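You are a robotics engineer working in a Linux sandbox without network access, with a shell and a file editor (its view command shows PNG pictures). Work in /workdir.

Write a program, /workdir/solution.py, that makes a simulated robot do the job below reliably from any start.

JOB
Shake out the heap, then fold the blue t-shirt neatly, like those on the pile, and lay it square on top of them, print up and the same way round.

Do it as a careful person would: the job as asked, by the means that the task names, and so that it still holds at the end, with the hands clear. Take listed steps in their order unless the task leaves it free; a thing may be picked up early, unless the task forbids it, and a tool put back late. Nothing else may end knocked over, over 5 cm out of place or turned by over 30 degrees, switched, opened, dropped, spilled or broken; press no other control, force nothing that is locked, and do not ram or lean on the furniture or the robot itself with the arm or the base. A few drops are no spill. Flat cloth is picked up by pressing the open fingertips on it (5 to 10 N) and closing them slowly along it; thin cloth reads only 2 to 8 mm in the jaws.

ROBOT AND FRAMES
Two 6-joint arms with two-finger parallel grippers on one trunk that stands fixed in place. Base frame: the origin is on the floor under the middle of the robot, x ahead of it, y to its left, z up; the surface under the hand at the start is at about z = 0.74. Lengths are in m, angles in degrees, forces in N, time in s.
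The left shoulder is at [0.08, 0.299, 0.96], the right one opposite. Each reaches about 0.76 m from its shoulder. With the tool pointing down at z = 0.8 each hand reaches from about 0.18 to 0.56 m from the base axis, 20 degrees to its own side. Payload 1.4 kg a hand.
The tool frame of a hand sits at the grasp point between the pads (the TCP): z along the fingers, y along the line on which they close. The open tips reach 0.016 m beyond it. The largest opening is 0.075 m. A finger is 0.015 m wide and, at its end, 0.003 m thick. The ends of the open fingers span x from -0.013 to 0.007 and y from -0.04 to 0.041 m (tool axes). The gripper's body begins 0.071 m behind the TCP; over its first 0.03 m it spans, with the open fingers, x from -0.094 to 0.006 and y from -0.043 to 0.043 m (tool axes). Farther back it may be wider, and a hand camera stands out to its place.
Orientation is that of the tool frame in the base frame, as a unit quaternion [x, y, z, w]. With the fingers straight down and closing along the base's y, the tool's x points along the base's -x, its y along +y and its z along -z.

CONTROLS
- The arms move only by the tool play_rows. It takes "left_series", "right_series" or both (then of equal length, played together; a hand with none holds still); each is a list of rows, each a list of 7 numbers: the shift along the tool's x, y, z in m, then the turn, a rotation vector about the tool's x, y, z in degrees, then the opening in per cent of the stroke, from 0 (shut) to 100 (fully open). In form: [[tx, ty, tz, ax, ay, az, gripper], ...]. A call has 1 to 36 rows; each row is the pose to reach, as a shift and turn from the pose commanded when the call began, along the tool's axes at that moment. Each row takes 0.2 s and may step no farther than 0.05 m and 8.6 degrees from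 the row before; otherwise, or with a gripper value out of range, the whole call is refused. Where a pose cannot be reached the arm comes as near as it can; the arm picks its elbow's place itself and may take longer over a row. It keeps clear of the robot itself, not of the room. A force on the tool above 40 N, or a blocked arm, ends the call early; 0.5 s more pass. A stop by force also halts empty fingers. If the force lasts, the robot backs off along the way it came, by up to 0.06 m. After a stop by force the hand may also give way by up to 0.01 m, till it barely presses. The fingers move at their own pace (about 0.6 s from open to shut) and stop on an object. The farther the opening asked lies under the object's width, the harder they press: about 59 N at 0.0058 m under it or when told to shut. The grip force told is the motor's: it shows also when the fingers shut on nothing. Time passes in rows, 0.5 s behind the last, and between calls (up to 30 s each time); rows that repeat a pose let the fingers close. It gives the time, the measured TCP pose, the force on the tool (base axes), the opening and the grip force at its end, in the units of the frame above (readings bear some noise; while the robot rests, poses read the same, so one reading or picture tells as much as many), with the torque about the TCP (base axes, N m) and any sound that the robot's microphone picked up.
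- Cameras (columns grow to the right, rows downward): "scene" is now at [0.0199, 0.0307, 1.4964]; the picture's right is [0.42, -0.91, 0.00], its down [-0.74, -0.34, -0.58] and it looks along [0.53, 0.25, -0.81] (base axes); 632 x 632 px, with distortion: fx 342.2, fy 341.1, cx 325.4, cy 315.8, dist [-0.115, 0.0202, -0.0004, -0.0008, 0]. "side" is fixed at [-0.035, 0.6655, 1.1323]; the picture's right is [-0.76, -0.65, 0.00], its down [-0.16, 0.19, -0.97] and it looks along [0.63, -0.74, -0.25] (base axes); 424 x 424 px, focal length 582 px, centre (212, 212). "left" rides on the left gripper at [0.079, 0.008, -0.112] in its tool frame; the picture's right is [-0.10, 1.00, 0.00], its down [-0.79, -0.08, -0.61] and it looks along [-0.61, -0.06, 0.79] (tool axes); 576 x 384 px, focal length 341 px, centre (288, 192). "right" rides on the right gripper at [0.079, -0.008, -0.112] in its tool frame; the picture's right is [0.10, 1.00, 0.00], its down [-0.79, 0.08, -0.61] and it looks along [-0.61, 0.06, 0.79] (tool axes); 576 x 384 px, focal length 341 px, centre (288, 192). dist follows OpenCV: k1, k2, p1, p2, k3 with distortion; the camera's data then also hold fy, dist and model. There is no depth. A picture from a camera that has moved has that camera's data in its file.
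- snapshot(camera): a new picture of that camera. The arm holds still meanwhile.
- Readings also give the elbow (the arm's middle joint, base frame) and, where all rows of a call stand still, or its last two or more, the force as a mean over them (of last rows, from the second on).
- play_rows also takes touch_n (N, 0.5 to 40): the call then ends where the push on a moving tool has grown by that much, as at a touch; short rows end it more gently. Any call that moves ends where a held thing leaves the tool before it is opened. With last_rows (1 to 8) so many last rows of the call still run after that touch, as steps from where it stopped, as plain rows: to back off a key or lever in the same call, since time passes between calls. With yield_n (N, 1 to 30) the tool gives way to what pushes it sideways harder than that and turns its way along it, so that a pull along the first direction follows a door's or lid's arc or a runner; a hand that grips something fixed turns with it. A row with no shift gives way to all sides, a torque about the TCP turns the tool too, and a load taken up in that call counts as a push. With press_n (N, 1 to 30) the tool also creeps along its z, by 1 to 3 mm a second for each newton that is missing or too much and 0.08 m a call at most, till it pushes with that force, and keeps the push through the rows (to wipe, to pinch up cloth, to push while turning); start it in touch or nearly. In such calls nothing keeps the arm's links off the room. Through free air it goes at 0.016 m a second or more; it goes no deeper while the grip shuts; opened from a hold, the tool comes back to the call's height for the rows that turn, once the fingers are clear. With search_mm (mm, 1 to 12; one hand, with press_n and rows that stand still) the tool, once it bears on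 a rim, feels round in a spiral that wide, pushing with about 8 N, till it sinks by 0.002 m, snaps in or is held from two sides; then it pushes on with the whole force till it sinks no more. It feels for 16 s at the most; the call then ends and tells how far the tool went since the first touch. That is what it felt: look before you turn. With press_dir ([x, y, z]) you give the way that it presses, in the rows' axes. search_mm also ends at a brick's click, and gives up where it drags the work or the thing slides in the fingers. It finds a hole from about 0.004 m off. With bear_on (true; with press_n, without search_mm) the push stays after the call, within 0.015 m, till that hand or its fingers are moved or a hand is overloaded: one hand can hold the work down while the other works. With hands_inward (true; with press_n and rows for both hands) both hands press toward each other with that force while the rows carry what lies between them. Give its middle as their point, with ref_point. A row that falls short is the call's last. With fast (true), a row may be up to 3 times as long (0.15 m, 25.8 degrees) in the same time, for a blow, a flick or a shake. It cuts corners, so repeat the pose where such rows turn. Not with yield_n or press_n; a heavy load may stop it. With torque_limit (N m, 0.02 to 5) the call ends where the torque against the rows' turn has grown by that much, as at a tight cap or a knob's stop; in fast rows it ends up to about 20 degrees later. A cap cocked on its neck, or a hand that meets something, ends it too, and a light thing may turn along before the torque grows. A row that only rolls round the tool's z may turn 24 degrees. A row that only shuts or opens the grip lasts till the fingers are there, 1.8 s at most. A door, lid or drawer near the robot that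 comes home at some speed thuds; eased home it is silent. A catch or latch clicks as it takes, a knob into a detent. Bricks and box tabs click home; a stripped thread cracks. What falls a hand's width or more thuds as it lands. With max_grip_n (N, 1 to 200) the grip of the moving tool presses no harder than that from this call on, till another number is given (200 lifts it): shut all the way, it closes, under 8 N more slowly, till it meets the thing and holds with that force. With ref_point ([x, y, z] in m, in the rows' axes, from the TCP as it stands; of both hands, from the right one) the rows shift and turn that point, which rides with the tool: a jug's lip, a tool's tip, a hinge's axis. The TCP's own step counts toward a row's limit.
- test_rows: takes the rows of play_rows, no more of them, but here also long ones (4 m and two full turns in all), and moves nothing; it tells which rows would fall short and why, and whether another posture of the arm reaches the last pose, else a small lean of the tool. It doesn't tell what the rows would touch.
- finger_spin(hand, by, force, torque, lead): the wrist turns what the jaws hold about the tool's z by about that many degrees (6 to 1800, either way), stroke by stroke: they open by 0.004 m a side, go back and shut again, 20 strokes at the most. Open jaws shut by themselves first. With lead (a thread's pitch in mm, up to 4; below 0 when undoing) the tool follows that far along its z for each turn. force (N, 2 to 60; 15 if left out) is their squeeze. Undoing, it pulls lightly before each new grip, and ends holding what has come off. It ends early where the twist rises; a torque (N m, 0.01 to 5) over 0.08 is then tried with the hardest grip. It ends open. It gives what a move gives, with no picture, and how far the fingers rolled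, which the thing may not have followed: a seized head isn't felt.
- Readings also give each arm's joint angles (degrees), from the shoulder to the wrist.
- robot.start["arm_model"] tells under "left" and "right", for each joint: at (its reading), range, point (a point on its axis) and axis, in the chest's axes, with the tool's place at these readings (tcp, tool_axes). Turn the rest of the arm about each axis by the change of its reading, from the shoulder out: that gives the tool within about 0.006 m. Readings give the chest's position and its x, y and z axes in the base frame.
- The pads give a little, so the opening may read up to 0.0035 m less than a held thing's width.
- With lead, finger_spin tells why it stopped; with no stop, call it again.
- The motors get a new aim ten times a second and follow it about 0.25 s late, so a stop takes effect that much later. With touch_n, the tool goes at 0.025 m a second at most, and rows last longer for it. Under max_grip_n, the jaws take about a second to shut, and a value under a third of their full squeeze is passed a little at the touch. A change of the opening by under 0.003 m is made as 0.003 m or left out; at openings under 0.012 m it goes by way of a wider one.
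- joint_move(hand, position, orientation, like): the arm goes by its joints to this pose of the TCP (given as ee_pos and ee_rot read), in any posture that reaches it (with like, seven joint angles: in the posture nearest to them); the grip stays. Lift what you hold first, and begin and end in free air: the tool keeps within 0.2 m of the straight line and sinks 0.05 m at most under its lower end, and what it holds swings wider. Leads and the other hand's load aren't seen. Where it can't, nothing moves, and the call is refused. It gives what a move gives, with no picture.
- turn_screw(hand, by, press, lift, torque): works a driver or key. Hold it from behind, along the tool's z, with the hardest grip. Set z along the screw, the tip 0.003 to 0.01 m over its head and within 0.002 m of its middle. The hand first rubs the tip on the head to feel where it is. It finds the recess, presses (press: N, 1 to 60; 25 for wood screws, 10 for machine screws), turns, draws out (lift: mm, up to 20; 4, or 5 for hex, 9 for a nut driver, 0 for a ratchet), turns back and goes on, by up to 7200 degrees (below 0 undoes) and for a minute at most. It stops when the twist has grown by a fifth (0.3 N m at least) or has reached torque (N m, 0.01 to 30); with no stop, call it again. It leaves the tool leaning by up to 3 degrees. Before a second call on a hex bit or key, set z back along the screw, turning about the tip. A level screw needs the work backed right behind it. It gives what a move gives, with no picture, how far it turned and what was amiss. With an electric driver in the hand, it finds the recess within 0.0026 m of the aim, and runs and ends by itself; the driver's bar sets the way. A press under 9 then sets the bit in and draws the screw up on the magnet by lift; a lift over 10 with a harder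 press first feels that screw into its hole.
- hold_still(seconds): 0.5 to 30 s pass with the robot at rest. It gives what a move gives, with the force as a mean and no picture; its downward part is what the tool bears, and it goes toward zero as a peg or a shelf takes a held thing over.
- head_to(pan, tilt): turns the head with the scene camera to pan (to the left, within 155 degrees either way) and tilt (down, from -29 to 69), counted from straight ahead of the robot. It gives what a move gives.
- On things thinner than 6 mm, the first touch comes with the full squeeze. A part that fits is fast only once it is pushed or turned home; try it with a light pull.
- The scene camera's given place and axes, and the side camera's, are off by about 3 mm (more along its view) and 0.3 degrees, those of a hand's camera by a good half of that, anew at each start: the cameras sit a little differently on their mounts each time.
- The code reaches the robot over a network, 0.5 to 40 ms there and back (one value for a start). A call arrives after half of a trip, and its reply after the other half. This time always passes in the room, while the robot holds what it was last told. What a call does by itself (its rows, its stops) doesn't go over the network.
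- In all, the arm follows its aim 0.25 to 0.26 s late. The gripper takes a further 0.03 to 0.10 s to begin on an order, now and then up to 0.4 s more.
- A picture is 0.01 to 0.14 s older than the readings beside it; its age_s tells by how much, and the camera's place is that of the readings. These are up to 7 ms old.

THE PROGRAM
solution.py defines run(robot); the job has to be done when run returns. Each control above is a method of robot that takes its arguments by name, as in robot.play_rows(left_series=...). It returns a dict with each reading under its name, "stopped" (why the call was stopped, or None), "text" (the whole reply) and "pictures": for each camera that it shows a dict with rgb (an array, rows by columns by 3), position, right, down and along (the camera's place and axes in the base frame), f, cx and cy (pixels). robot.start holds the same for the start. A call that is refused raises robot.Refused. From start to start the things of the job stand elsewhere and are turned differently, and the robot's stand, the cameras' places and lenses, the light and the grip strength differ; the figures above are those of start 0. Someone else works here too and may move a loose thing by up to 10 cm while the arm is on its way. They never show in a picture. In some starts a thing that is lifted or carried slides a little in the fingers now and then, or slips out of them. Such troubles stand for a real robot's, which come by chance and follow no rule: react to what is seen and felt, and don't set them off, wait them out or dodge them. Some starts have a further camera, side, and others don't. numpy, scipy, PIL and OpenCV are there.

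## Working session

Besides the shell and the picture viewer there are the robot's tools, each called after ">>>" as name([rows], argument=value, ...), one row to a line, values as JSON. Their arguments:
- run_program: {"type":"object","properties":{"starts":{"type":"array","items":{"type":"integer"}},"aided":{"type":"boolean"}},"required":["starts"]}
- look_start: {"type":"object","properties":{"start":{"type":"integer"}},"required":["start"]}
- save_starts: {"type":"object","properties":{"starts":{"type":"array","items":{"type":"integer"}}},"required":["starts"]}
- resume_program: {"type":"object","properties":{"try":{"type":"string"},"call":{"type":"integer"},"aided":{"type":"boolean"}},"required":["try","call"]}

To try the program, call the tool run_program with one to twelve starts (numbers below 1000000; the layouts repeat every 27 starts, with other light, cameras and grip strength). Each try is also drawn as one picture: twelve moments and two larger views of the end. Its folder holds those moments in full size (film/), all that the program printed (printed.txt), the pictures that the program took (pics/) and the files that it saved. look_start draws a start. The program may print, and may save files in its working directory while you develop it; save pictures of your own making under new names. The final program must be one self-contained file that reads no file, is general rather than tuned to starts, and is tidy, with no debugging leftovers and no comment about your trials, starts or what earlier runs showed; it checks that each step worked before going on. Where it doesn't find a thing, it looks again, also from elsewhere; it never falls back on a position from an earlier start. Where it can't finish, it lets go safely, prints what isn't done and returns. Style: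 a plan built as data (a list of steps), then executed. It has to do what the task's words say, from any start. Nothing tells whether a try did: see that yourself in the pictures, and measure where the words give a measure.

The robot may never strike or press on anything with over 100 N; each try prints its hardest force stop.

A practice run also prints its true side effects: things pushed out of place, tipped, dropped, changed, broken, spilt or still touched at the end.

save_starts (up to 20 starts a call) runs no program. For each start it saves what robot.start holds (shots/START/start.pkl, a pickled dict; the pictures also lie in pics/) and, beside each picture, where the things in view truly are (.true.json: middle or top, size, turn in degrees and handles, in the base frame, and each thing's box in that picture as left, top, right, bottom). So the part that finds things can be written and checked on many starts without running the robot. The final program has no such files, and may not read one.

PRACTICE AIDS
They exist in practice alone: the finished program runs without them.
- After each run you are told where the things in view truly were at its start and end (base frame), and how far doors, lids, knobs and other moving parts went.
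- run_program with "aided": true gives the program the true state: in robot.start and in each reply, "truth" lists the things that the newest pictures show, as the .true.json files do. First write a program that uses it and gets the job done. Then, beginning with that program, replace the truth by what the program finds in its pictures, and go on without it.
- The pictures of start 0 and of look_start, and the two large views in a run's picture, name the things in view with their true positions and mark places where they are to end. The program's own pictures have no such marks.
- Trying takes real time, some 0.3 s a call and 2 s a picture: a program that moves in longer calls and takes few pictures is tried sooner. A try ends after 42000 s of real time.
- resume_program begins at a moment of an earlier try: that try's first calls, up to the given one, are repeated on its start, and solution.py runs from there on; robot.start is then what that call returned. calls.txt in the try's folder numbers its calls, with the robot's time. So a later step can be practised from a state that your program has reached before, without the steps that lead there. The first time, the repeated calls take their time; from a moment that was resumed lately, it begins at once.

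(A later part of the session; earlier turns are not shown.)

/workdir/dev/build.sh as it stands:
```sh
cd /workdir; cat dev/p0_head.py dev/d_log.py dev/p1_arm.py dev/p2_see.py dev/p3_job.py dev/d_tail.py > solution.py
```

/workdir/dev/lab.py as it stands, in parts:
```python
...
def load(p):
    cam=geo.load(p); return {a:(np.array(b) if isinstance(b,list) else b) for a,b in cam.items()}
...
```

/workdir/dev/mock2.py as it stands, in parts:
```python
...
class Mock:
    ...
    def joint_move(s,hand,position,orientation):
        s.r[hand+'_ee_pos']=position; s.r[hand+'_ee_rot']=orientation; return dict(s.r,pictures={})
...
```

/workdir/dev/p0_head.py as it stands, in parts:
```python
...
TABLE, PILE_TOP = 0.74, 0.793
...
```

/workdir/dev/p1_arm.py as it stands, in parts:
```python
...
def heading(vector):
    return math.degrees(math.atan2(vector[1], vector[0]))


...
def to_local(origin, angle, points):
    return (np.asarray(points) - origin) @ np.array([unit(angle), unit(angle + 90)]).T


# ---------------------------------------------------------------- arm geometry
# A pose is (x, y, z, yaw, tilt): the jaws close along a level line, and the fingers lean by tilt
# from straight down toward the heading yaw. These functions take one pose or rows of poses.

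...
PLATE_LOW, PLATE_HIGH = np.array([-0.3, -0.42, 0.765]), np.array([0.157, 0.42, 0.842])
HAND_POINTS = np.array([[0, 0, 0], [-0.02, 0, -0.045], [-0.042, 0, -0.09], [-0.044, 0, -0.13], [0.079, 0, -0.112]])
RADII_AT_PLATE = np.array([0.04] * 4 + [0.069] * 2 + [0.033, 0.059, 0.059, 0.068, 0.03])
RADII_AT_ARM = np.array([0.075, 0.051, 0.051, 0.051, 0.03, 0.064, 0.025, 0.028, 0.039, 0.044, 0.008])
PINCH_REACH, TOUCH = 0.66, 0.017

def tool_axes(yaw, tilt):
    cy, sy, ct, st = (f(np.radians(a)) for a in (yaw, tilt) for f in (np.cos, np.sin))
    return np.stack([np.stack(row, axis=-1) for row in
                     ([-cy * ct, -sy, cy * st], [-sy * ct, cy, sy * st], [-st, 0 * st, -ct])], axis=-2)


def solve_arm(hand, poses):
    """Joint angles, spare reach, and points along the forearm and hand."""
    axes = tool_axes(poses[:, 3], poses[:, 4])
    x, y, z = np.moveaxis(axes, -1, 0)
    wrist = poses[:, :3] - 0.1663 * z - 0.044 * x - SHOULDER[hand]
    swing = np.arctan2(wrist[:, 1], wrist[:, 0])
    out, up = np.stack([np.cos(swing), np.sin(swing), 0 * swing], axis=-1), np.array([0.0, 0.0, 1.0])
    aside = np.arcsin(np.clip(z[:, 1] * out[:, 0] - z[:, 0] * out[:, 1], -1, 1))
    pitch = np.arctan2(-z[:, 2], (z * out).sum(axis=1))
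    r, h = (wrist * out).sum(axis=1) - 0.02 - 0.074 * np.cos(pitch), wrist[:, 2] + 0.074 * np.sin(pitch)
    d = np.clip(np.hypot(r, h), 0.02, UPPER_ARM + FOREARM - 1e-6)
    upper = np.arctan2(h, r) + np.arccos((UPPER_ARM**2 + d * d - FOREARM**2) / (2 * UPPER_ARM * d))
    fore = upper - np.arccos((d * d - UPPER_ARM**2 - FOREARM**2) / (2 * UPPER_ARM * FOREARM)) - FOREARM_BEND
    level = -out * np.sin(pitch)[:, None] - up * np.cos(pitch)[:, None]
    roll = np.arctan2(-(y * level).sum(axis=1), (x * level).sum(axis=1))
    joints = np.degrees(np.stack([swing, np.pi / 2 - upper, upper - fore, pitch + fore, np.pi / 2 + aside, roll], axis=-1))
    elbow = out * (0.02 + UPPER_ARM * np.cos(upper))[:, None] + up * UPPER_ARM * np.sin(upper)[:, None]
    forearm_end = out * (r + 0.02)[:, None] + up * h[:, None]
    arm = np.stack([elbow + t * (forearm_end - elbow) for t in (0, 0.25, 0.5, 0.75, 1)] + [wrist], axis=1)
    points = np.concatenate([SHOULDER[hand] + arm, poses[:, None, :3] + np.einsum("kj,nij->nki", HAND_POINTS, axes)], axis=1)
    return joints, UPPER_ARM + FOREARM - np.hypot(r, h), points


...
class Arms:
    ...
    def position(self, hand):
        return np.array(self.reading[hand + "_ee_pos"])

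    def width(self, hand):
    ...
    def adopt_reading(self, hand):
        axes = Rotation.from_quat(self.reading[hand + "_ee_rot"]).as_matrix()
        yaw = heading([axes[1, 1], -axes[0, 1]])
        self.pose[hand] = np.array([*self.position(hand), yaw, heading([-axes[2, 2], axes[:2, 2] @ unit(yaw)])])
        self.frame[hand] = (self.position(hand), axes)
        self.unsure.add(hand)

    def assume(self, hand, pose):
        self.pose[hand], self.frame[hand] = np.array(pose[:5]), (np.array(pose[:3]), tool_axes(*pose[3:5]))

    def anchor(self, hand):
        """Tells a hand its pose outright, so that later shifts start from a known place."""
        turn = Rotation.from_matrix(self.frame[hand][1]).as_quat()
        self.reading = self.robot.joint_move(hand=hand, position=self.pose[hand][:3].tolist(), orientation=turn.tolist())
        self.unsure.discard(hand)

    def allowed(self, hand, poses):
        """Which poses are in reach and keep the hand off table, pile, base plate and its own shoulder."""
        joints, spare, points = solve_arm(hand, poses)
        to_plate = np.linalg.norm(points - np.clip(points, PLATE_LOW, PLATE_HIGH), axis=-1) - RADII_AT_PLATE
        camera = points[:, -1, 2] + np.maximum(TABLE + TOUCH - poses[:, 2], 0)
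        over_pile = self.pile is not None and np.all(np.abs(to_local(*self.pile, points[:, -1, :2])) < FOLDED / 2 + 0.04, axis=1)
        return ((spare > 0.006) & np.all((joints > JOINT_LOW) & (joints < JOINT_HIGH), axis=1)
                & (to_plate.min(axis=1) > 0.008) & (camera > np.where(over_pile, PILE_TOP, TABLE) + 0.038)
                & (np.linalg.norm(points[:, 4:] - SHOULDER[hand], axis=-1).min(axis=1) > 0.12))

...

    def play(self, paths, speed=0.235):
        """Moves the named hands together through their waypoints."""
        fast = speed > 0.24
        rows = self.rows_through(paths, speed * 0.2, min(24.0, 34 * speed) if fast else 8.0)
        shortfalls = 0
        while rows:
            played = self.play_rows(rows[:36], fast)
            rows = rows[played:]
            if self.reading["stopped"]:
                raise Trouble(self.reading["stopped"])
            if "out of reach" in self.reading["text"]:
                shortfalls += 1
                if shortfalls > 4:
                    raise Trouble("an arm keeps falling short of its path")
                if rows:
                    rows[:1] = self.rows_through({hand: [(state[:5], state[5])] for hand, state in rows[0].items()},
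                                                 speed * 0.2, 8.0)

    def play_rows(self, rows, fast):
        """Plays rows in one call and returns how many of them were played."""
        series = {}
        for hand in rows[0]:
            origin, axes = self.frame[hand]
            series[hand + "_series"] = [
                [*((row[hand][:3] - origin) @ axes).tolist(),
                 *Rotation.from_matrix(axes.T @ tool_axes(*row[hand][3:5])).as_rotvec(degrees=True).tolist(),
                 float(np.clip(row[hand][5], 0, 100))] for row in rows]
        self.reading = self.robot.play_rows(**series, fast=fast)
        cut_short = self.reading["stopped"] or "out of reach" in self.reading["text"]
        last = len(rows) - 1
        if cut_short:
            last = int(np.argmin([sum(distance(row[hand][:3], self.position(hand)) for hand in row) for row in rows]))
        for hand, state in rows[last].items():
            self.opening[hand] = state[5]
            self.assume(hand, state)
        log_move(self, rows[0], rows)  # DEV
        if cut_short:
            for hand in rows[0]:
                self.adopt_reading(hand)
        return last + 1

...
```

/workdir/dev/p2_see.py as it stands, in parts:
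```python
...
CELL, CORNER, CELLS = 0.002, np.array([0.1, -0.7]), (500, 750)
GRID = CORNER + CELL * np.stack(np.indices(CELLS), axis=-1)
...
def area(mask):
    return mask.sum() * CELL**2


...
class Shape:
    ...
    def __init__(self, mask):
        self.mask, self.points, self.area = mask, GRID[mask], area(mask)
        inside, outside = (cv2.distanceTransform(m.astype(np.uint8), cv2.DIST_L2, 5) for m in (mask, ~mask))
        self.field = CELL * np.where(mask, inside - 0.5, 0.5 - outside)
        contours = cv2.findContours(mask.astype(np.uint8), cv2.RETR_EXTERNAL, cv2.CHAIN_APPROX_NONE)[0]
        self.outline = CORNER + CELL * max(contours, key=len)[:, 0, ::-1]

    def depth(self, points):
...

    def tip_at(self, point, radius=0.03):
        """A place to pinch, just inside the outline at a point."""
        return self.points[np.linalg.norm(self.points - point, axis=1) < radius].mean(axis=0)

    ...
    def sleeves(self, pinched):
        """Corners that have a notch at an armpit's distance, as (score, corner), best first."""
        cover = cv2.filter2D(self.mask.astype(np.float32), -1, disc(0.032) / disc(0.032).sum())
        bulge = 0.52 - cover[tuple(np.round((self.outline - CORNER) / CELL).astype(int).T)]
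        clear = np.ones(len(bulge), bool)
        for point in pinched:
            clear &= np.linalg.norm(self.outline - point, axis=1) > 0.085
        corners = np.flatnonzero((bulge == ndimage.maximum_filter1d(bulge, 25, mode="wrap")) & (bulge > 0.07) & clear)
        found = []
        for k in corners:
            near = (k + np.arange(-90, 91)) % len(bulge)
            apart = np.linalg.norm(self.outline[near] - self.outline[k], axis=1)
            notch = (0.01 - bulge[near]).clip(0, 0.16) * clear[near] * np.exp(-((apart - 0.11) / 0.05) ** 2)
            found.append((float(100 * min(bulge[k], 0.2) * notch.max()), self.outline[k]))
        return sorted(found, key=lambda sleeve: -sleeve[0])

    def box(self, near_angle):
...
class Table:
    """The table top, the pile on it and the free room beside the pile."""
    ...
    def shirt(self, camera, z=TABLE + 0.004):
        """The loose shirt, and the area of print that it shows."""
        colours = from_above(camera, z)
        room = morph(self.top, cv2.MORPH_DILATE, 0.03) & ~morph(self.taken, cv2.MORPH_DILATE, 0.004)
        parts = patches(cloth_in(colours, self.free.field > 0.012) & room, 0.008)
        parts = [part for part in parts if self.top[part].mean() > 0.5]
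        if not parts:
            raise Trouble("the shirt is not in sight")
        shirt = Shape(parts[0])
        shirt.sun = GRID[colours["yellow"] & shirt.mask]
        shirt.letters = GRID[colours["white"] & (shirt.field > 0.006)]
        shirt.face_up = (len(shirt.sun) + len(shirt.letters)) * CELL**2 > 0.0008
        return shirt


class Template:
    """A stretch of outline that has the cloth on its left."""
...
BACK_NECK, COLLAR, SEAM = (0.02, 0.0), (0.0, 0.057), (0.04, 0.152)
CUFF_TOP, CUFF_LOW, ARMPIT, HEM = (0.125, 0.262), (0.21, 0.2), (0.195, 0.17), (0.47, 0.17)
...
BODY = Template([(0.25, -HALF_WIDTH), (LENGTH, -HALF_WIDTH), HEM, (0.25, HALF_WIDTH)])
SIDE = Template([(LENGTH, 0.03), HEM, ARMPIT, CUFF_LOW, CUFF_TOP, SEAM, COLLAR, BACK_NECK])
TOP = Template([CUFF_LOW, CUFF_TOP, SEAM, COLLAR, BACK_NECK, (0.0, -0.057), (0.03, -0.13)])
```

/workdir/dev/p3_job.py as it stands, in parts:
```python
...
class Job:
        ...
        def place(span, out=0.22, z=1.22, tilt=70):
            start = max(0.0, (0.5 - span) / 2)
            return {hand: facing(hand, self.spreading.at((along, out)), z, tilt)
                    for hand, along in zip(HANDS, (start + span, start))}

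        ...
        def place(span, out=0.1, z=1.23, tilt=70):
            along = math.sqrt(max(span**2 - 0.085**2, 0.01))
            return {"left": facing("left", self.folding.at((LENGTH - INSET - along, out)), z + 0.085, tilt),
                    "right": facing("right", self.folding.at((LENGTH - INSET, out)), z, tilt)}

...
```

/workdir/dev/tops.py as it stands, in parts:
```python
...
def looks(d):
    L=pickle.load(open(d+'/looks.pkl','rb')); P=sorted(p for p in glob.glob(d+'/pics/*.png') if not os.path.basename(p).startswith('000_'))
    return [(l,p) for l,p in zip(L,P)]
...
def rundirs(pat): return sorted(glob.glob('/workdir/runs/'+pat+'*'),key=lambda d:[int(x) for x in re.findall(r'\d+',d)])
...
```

View /workdir/tmp/a.jpg

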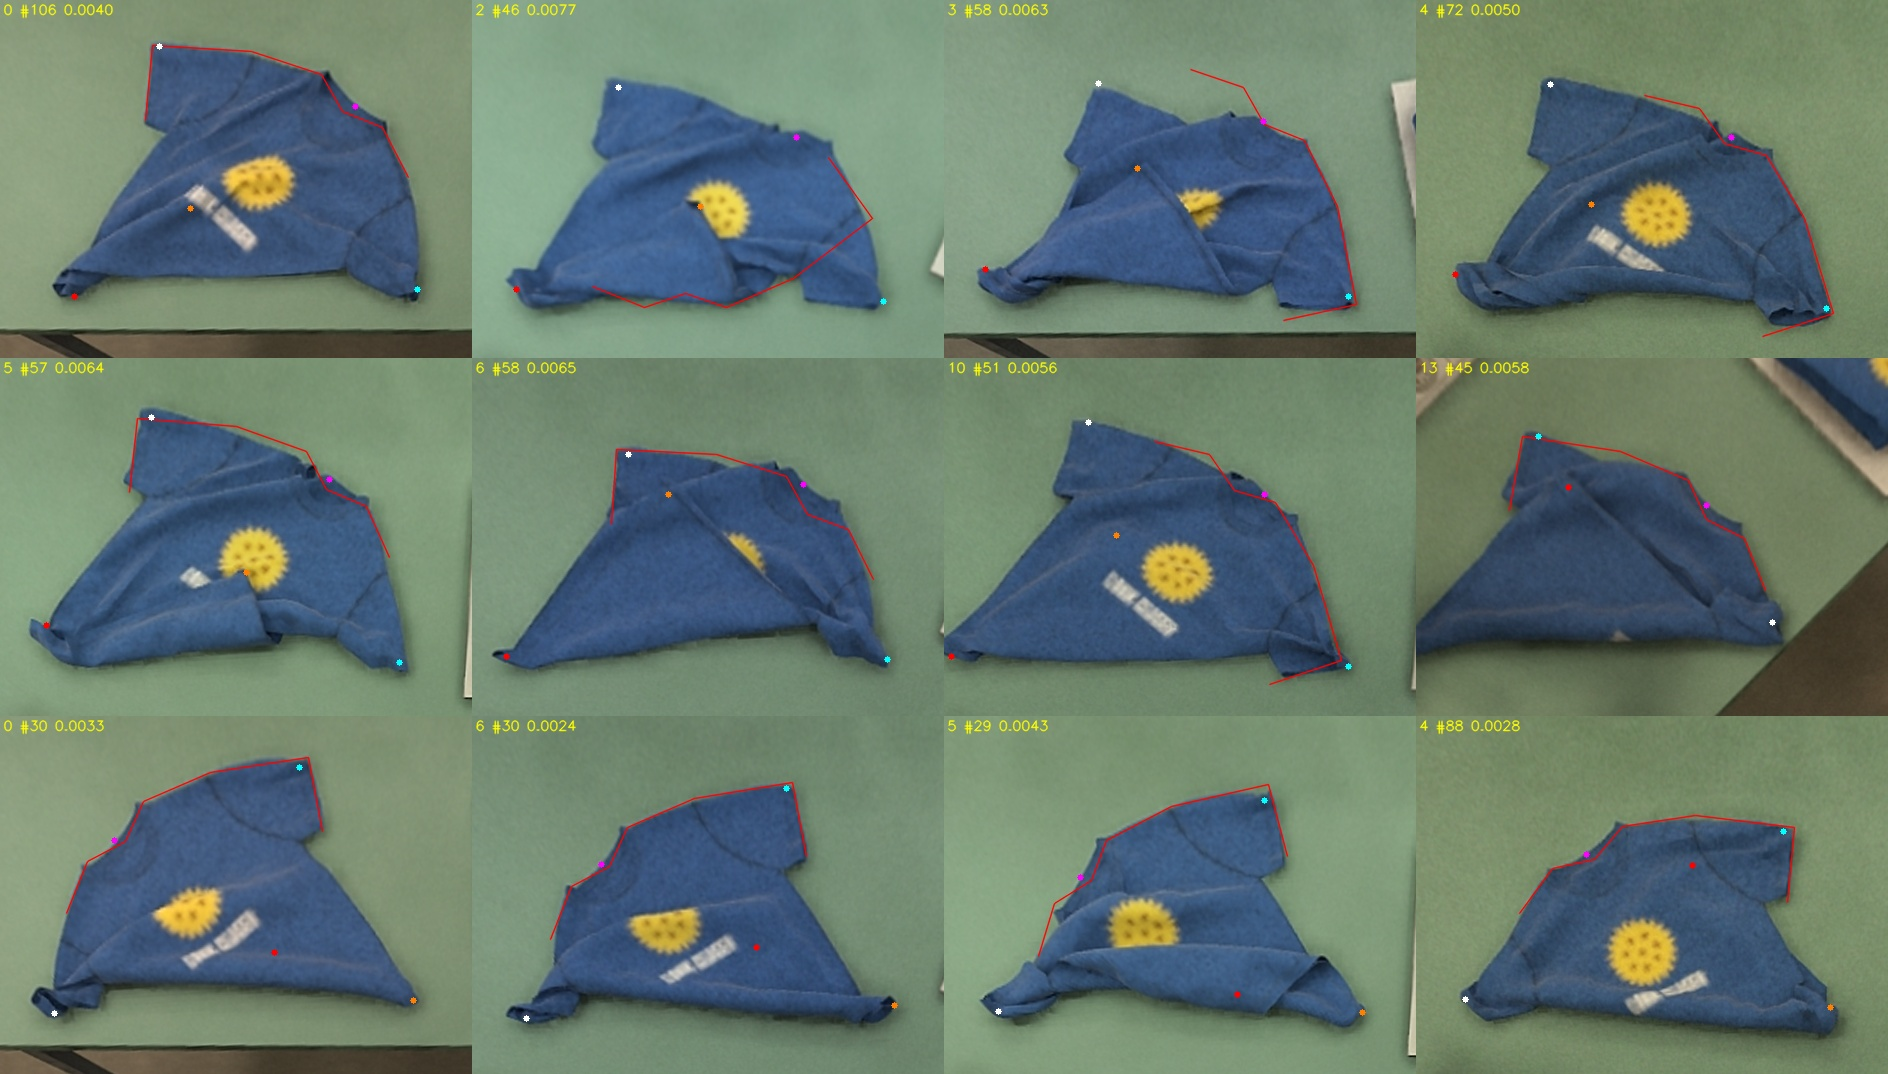

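```bash
cd /workdir; cp dev/p3_job.py dev/p3_side_old.py; python3 - <<'EOF'
p='dev/p1_arm.py'; s=open(p).read()
def rep(a,b):
    global s
    assert a in s,a
    s=s.replace(a,b)
rep('''# A pose is (x, y, z, yaw, tilt): the jaws close along a level line, and the fingers lean by tilt
# from straight down toward the heading yaw. These functions take one pose or rows of poses.''','''# A pose is (x, y, z, yaw, tilt): the fingertips are at x, y, z, the jaws close along a level line,
# and the fingers lean by tilt from straight down toward the heading yaw.''')
rep('''HAND_POINTS = np.array([[0, 0, 0], [-0.02, 0, -0.045], [-0.042, 0, -0.09], [-0.044, 0, -0.13], [0.079, 0, -0.112]])''',
'''HAND_POINTS = np.array([[0, 0, -0.016], [-0.02, 0, -0.061], [-0.042, 0, -0.106], [-0.044, 0, -0.146], [0.079, 0, -0.128]])''')
rep("PINCH_REACH, TOUCH = 0.66, 0.017","PINCH_REACH, FINGERTIP = 0.675, 0.016")
rep("poses[:, :3] - 0.1663 * z","poses[:, :3] - 0.1823 * z")
rep('''def solve_arm(''','''def tool_frame(pose):
    """Place and axes of the tool frame at a pose."""
    axes = tool_axes(pose[3], pose[4])
    return pose[:3] - FINGERTIP * axes[:, 2], axes


def solve_arm(''')
rep('''        return np.array(self.reading[hand + "_ee_pos"])
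''','''        return self.reading[hand + "_ee_pos"] + Rotation.from_quat(self.reading[hand + "_ee_rot"]).apply([0, 0, FINGERTIP])
''')
rep('''self.frame[hand] = (self.position(hand), axes)''','''self.frame[hand] = (np.array(self.reading[hand + "_ee_pos"]), axes)''')
rep('''    def assume(self, hand, pose):
        self.pose[hand], self.frame[hand] = np.array(pose[:5]), (np.array(pose[:3]), tool_axes(*pose[3:5]))

''','')
rep('''        turn = Rotation.from_matrix(self.frame[hand][1]).as_quat()
        self.reading = self.robot.joint_move(hand=hand, position=self.pose[hand][:3].tolist(), orientation=turn.tolist())''','''        place, axes = self.frame[hand]
        self.reading = self.robot.joint_move(hand=hand, position=place.tolist(), orientation=Rotation.from_matrix(axes).as_quat().tolist())''')
rep("np.maximum(TABLE + TOUCH - poses[:, 2], 0)","np.maximum(TABLE - poses[:, 2], 0)")
rep("def play(self, paths, speed=0.235):","def play(self, paths, speed=0.225):")
rep("[*((row[hand][:3] - origin) @ axes).tolist(),","[*((tool_frame(row[hand])[0] - origin) @ axes).tolist(),")
rep('''            self.opening[hand] = state[5]
            self.assume(hand, state)
''','''            self.pose[hand], self.opening[hand], self.frame[hand] = state[:5].copy(), state[5], tool_frame(state)
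''')
open(p,'w').write(s)

p='dev/p2_see.py'; s=open(p).read()
rep('''        self.outline = CORNER + CELL * max(contours, key=len)[:, 0, ::-1]
''','''        self.outline = CORNER + CELL * max(contours, key=len)[::-1, 0, ::-1]  # has the region on its left
''')
rep('''    def tip_at(self, point, radius=0.03):''','''    def tip_at(self, point, radius=0.042):''')
rep('''"""Corners that have a notch at an armpit's distance, as (score, corner), best first."""''','''"""Cuff corners, known by the armpit's notch beside them, as (place on the outline, side), best first."""''')
rep('''            found.append((float(100 * min(bulge[k], 0.2) * notch.max()), self.outline[k]))
        return sorted(found, key=lambda sleeve: -sleeve[0])
''','''            found.append((min(bulge[k], 0.2) * notch.max(), int(k), 1 if np.argmax(notch) < 90 else -1))
        return [(k, side) for score, k, side in sorted(found, reverse=True) if score > 0.009]

    def shoulder_line(self, cuff, side):
        """The outline from a cuff over the collar to the other cuff, or None if it does not show."""
        line = np.roll(self.outline, -cuff, axis=0)
        line = line if side > 0 else line[::-1]
        apart = np.linalg.norm(line - line[0], axis=1)
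        falling = np.flatnonzero((apart < np.maximum.accumulate(apart) - 0.025) & (np.arange(len(line)) > 60))
        line = line[:np.argmax(apart[:falling[0]]) + 1]
        own = to_local(line[0], heading(line[-1] - line[0]), line) * [1, -side]
        span, (along, bulge) = own[-1, 0], own[np.argmax(own[:, 1])]
        return line if 0.44 < span < 0.56 and 0.08 < bulge < 0.17 and 0.3 < along / span < 0.7 else None
''')
rep('''        shirt.sun = GRID[colours["yellow"] & shirt.mask]
        shirt.letters = GRID[colours["white"] & (shirt.field > 0.006)]
        shirt.face_up = (len(shirt.sun) + len(shirt.letters)) * CELL**2 > 0.0008
''','''        shirt.face_up = area(colours["yellow"] & shirt.mask) > 0.0004 or area(colours["white"] & (shirt.field > 0.006)) > 0.0015
''')
rep('''"""The loose shirt, and the area of print that it shows."""''','''"""The loose shirt, and whether it shows its print."""''')
s=s[:s.index("SIDE = Template(")]+'''HALF_OUTLINE = [HEM, ARMPIT, CUFF_LOW, CUFF_TOP, SEAM, COLLAR, BACK_NECK]
WHOLE = Template(HALF_OUTLINE + [(down, -out) for down, out in HALF_OUTLINE[-2::-1]] + [HEM])
'''
open(p,'w').write(s)
EOF
cat > tmp/top.py <<'EOF'
exec(open('/workdir/dev/lab.py').read())
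for d in rundirs('010'):
    L=looks(d); T=Table(load(L[0][1])); M=pickle.load(open(d+'/moves.pkl','rb')); out=[]
    for l,p in L:
        if l['tag']!='laid': continue
        cam=load(p); sh=T.shirt(cam)
        if sh.area<0.07: continue
        o=sh.outline; assert np.sum(o[:-1,0]*o[1:,1]-o[1:,0]*o[:-1,1])>0
        t=[t for t in l['truth'] if t['name']=='blue t-shirt'][0]; C=np.array(t['own_corners'])[:,:2]
        rel=[m for m in M if m['n']<l['n'] and any(m['rows'][0][h][5]==0 and m['rows'][-1][h][5]>0 for h in m['rows'][0])][-1]
        s=''
        for k,side in sh.sleeves([v[:2] for v in rel['rows'][0].values()]):
            line=sh.shoulder_line(k,side); nm=lambda q:['H1','H2','S3','S4','--'][int(np.argmin(list(np.linalg.norm(C-q,axis=1))+[0.05]))]
            s+=f" {nm(o[k])}{side:+d}"+(f">{nm(line[-1])}" if line is not None else '')
        out.append(f"#{l['n']}{'U' if sh.face_up else 'D'}{s}")
    print(d.split('start')[-1],' | '.join(out))
EOF
python3 tmp/top.py
```

```text
Traceback (most recent call last):
  File "/workdir/tmp/top.py", line 8, in <module>
    o=sh.outline; assert np.sum(o[:-1,0]*o[1:,1]-o[1:,0]*o[:-1,1])>0
                         ^^^^^^^^^^^^^^^^^^^^^^^^^^^^^^^^^^^^^^^^^^^
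AssertionError
```

```bash
cd /workdir; sed -i 's/max(contours, key=len)\[::-1, 0, ::-1\]/max(contours, key=len)[:, 0, ::-1]/' dev/p2_see.py; python3 tmp/top.py
```

```text
0 #30U S3+1>S4 | #35U S4-1>S3 --+1 | #46U --+1 ---1 | #62D S3+1 | #78D S4+1>S3 | #90U ---1 H2+1 | #106U S4-1>S3
1 #30D --+1 H1-1 | #45D S4+1 | #61U S3+1>S4 | #75D
2 #46U S4-1>S3 | #61D | #77D S4-1 S3+1 | #92D --+1
3 #30D S4+1 --+1 | #42U S3+1 --+1 | #58U S4-1>S3 ---1 ---1 | #69D H2-1 H1+1 | #84D S4+1>S3 --+1 | #96U H2-1 S3+1
4 #45D S4+1>S3 | #56U S3+1>-- ---1 | #72U S4-1>S3 ---1 | #88U S3+1>S4 | #99D S4+1 --+1 ---1
5 #14U --+1 S4+1 ---1 H1+1 ---1 H1+1 H1+1 | #29U S3+1>S4 --+1>S4 ---1 ---1 | #41D --+1 --+1 | #57U S4-1>S3 ---1 | #73U S3+1>S4 ---1 | #88U --+1
6 #30U S3+1>S4 | #42D --+1 | #58U S4-1>S3 ---1 | #69D H2+1 | #85U
7 
8 #30D S3-1 H2+1 | #46U ---1 | #61U S3+1 S3+1 | #76D S4+1>S3 | #88U --+1
9 #30D S3-1 | #46U | #94D
10 #30D S4+1>S3 --+1 | #35D ---1 S3-1>S4 | #51U S4-1>S3 ---1 | #56U S3+1>S4 H1-1 ---1 ---1 | #71D S4+1>S3 H1-1 --+1 | #76D S3-1>S4 H1-1 ---1 | #92D --+1 | #108D
13 #45D S3-1>S4 --+1 ---1 | #56D H2+1 H1-1 | #61D H2+1 H1-1 | #66D H2+1 | #71D H2+1 | #76D H2+1 | #81U H2+1 | #97D S3-1 --+1
```

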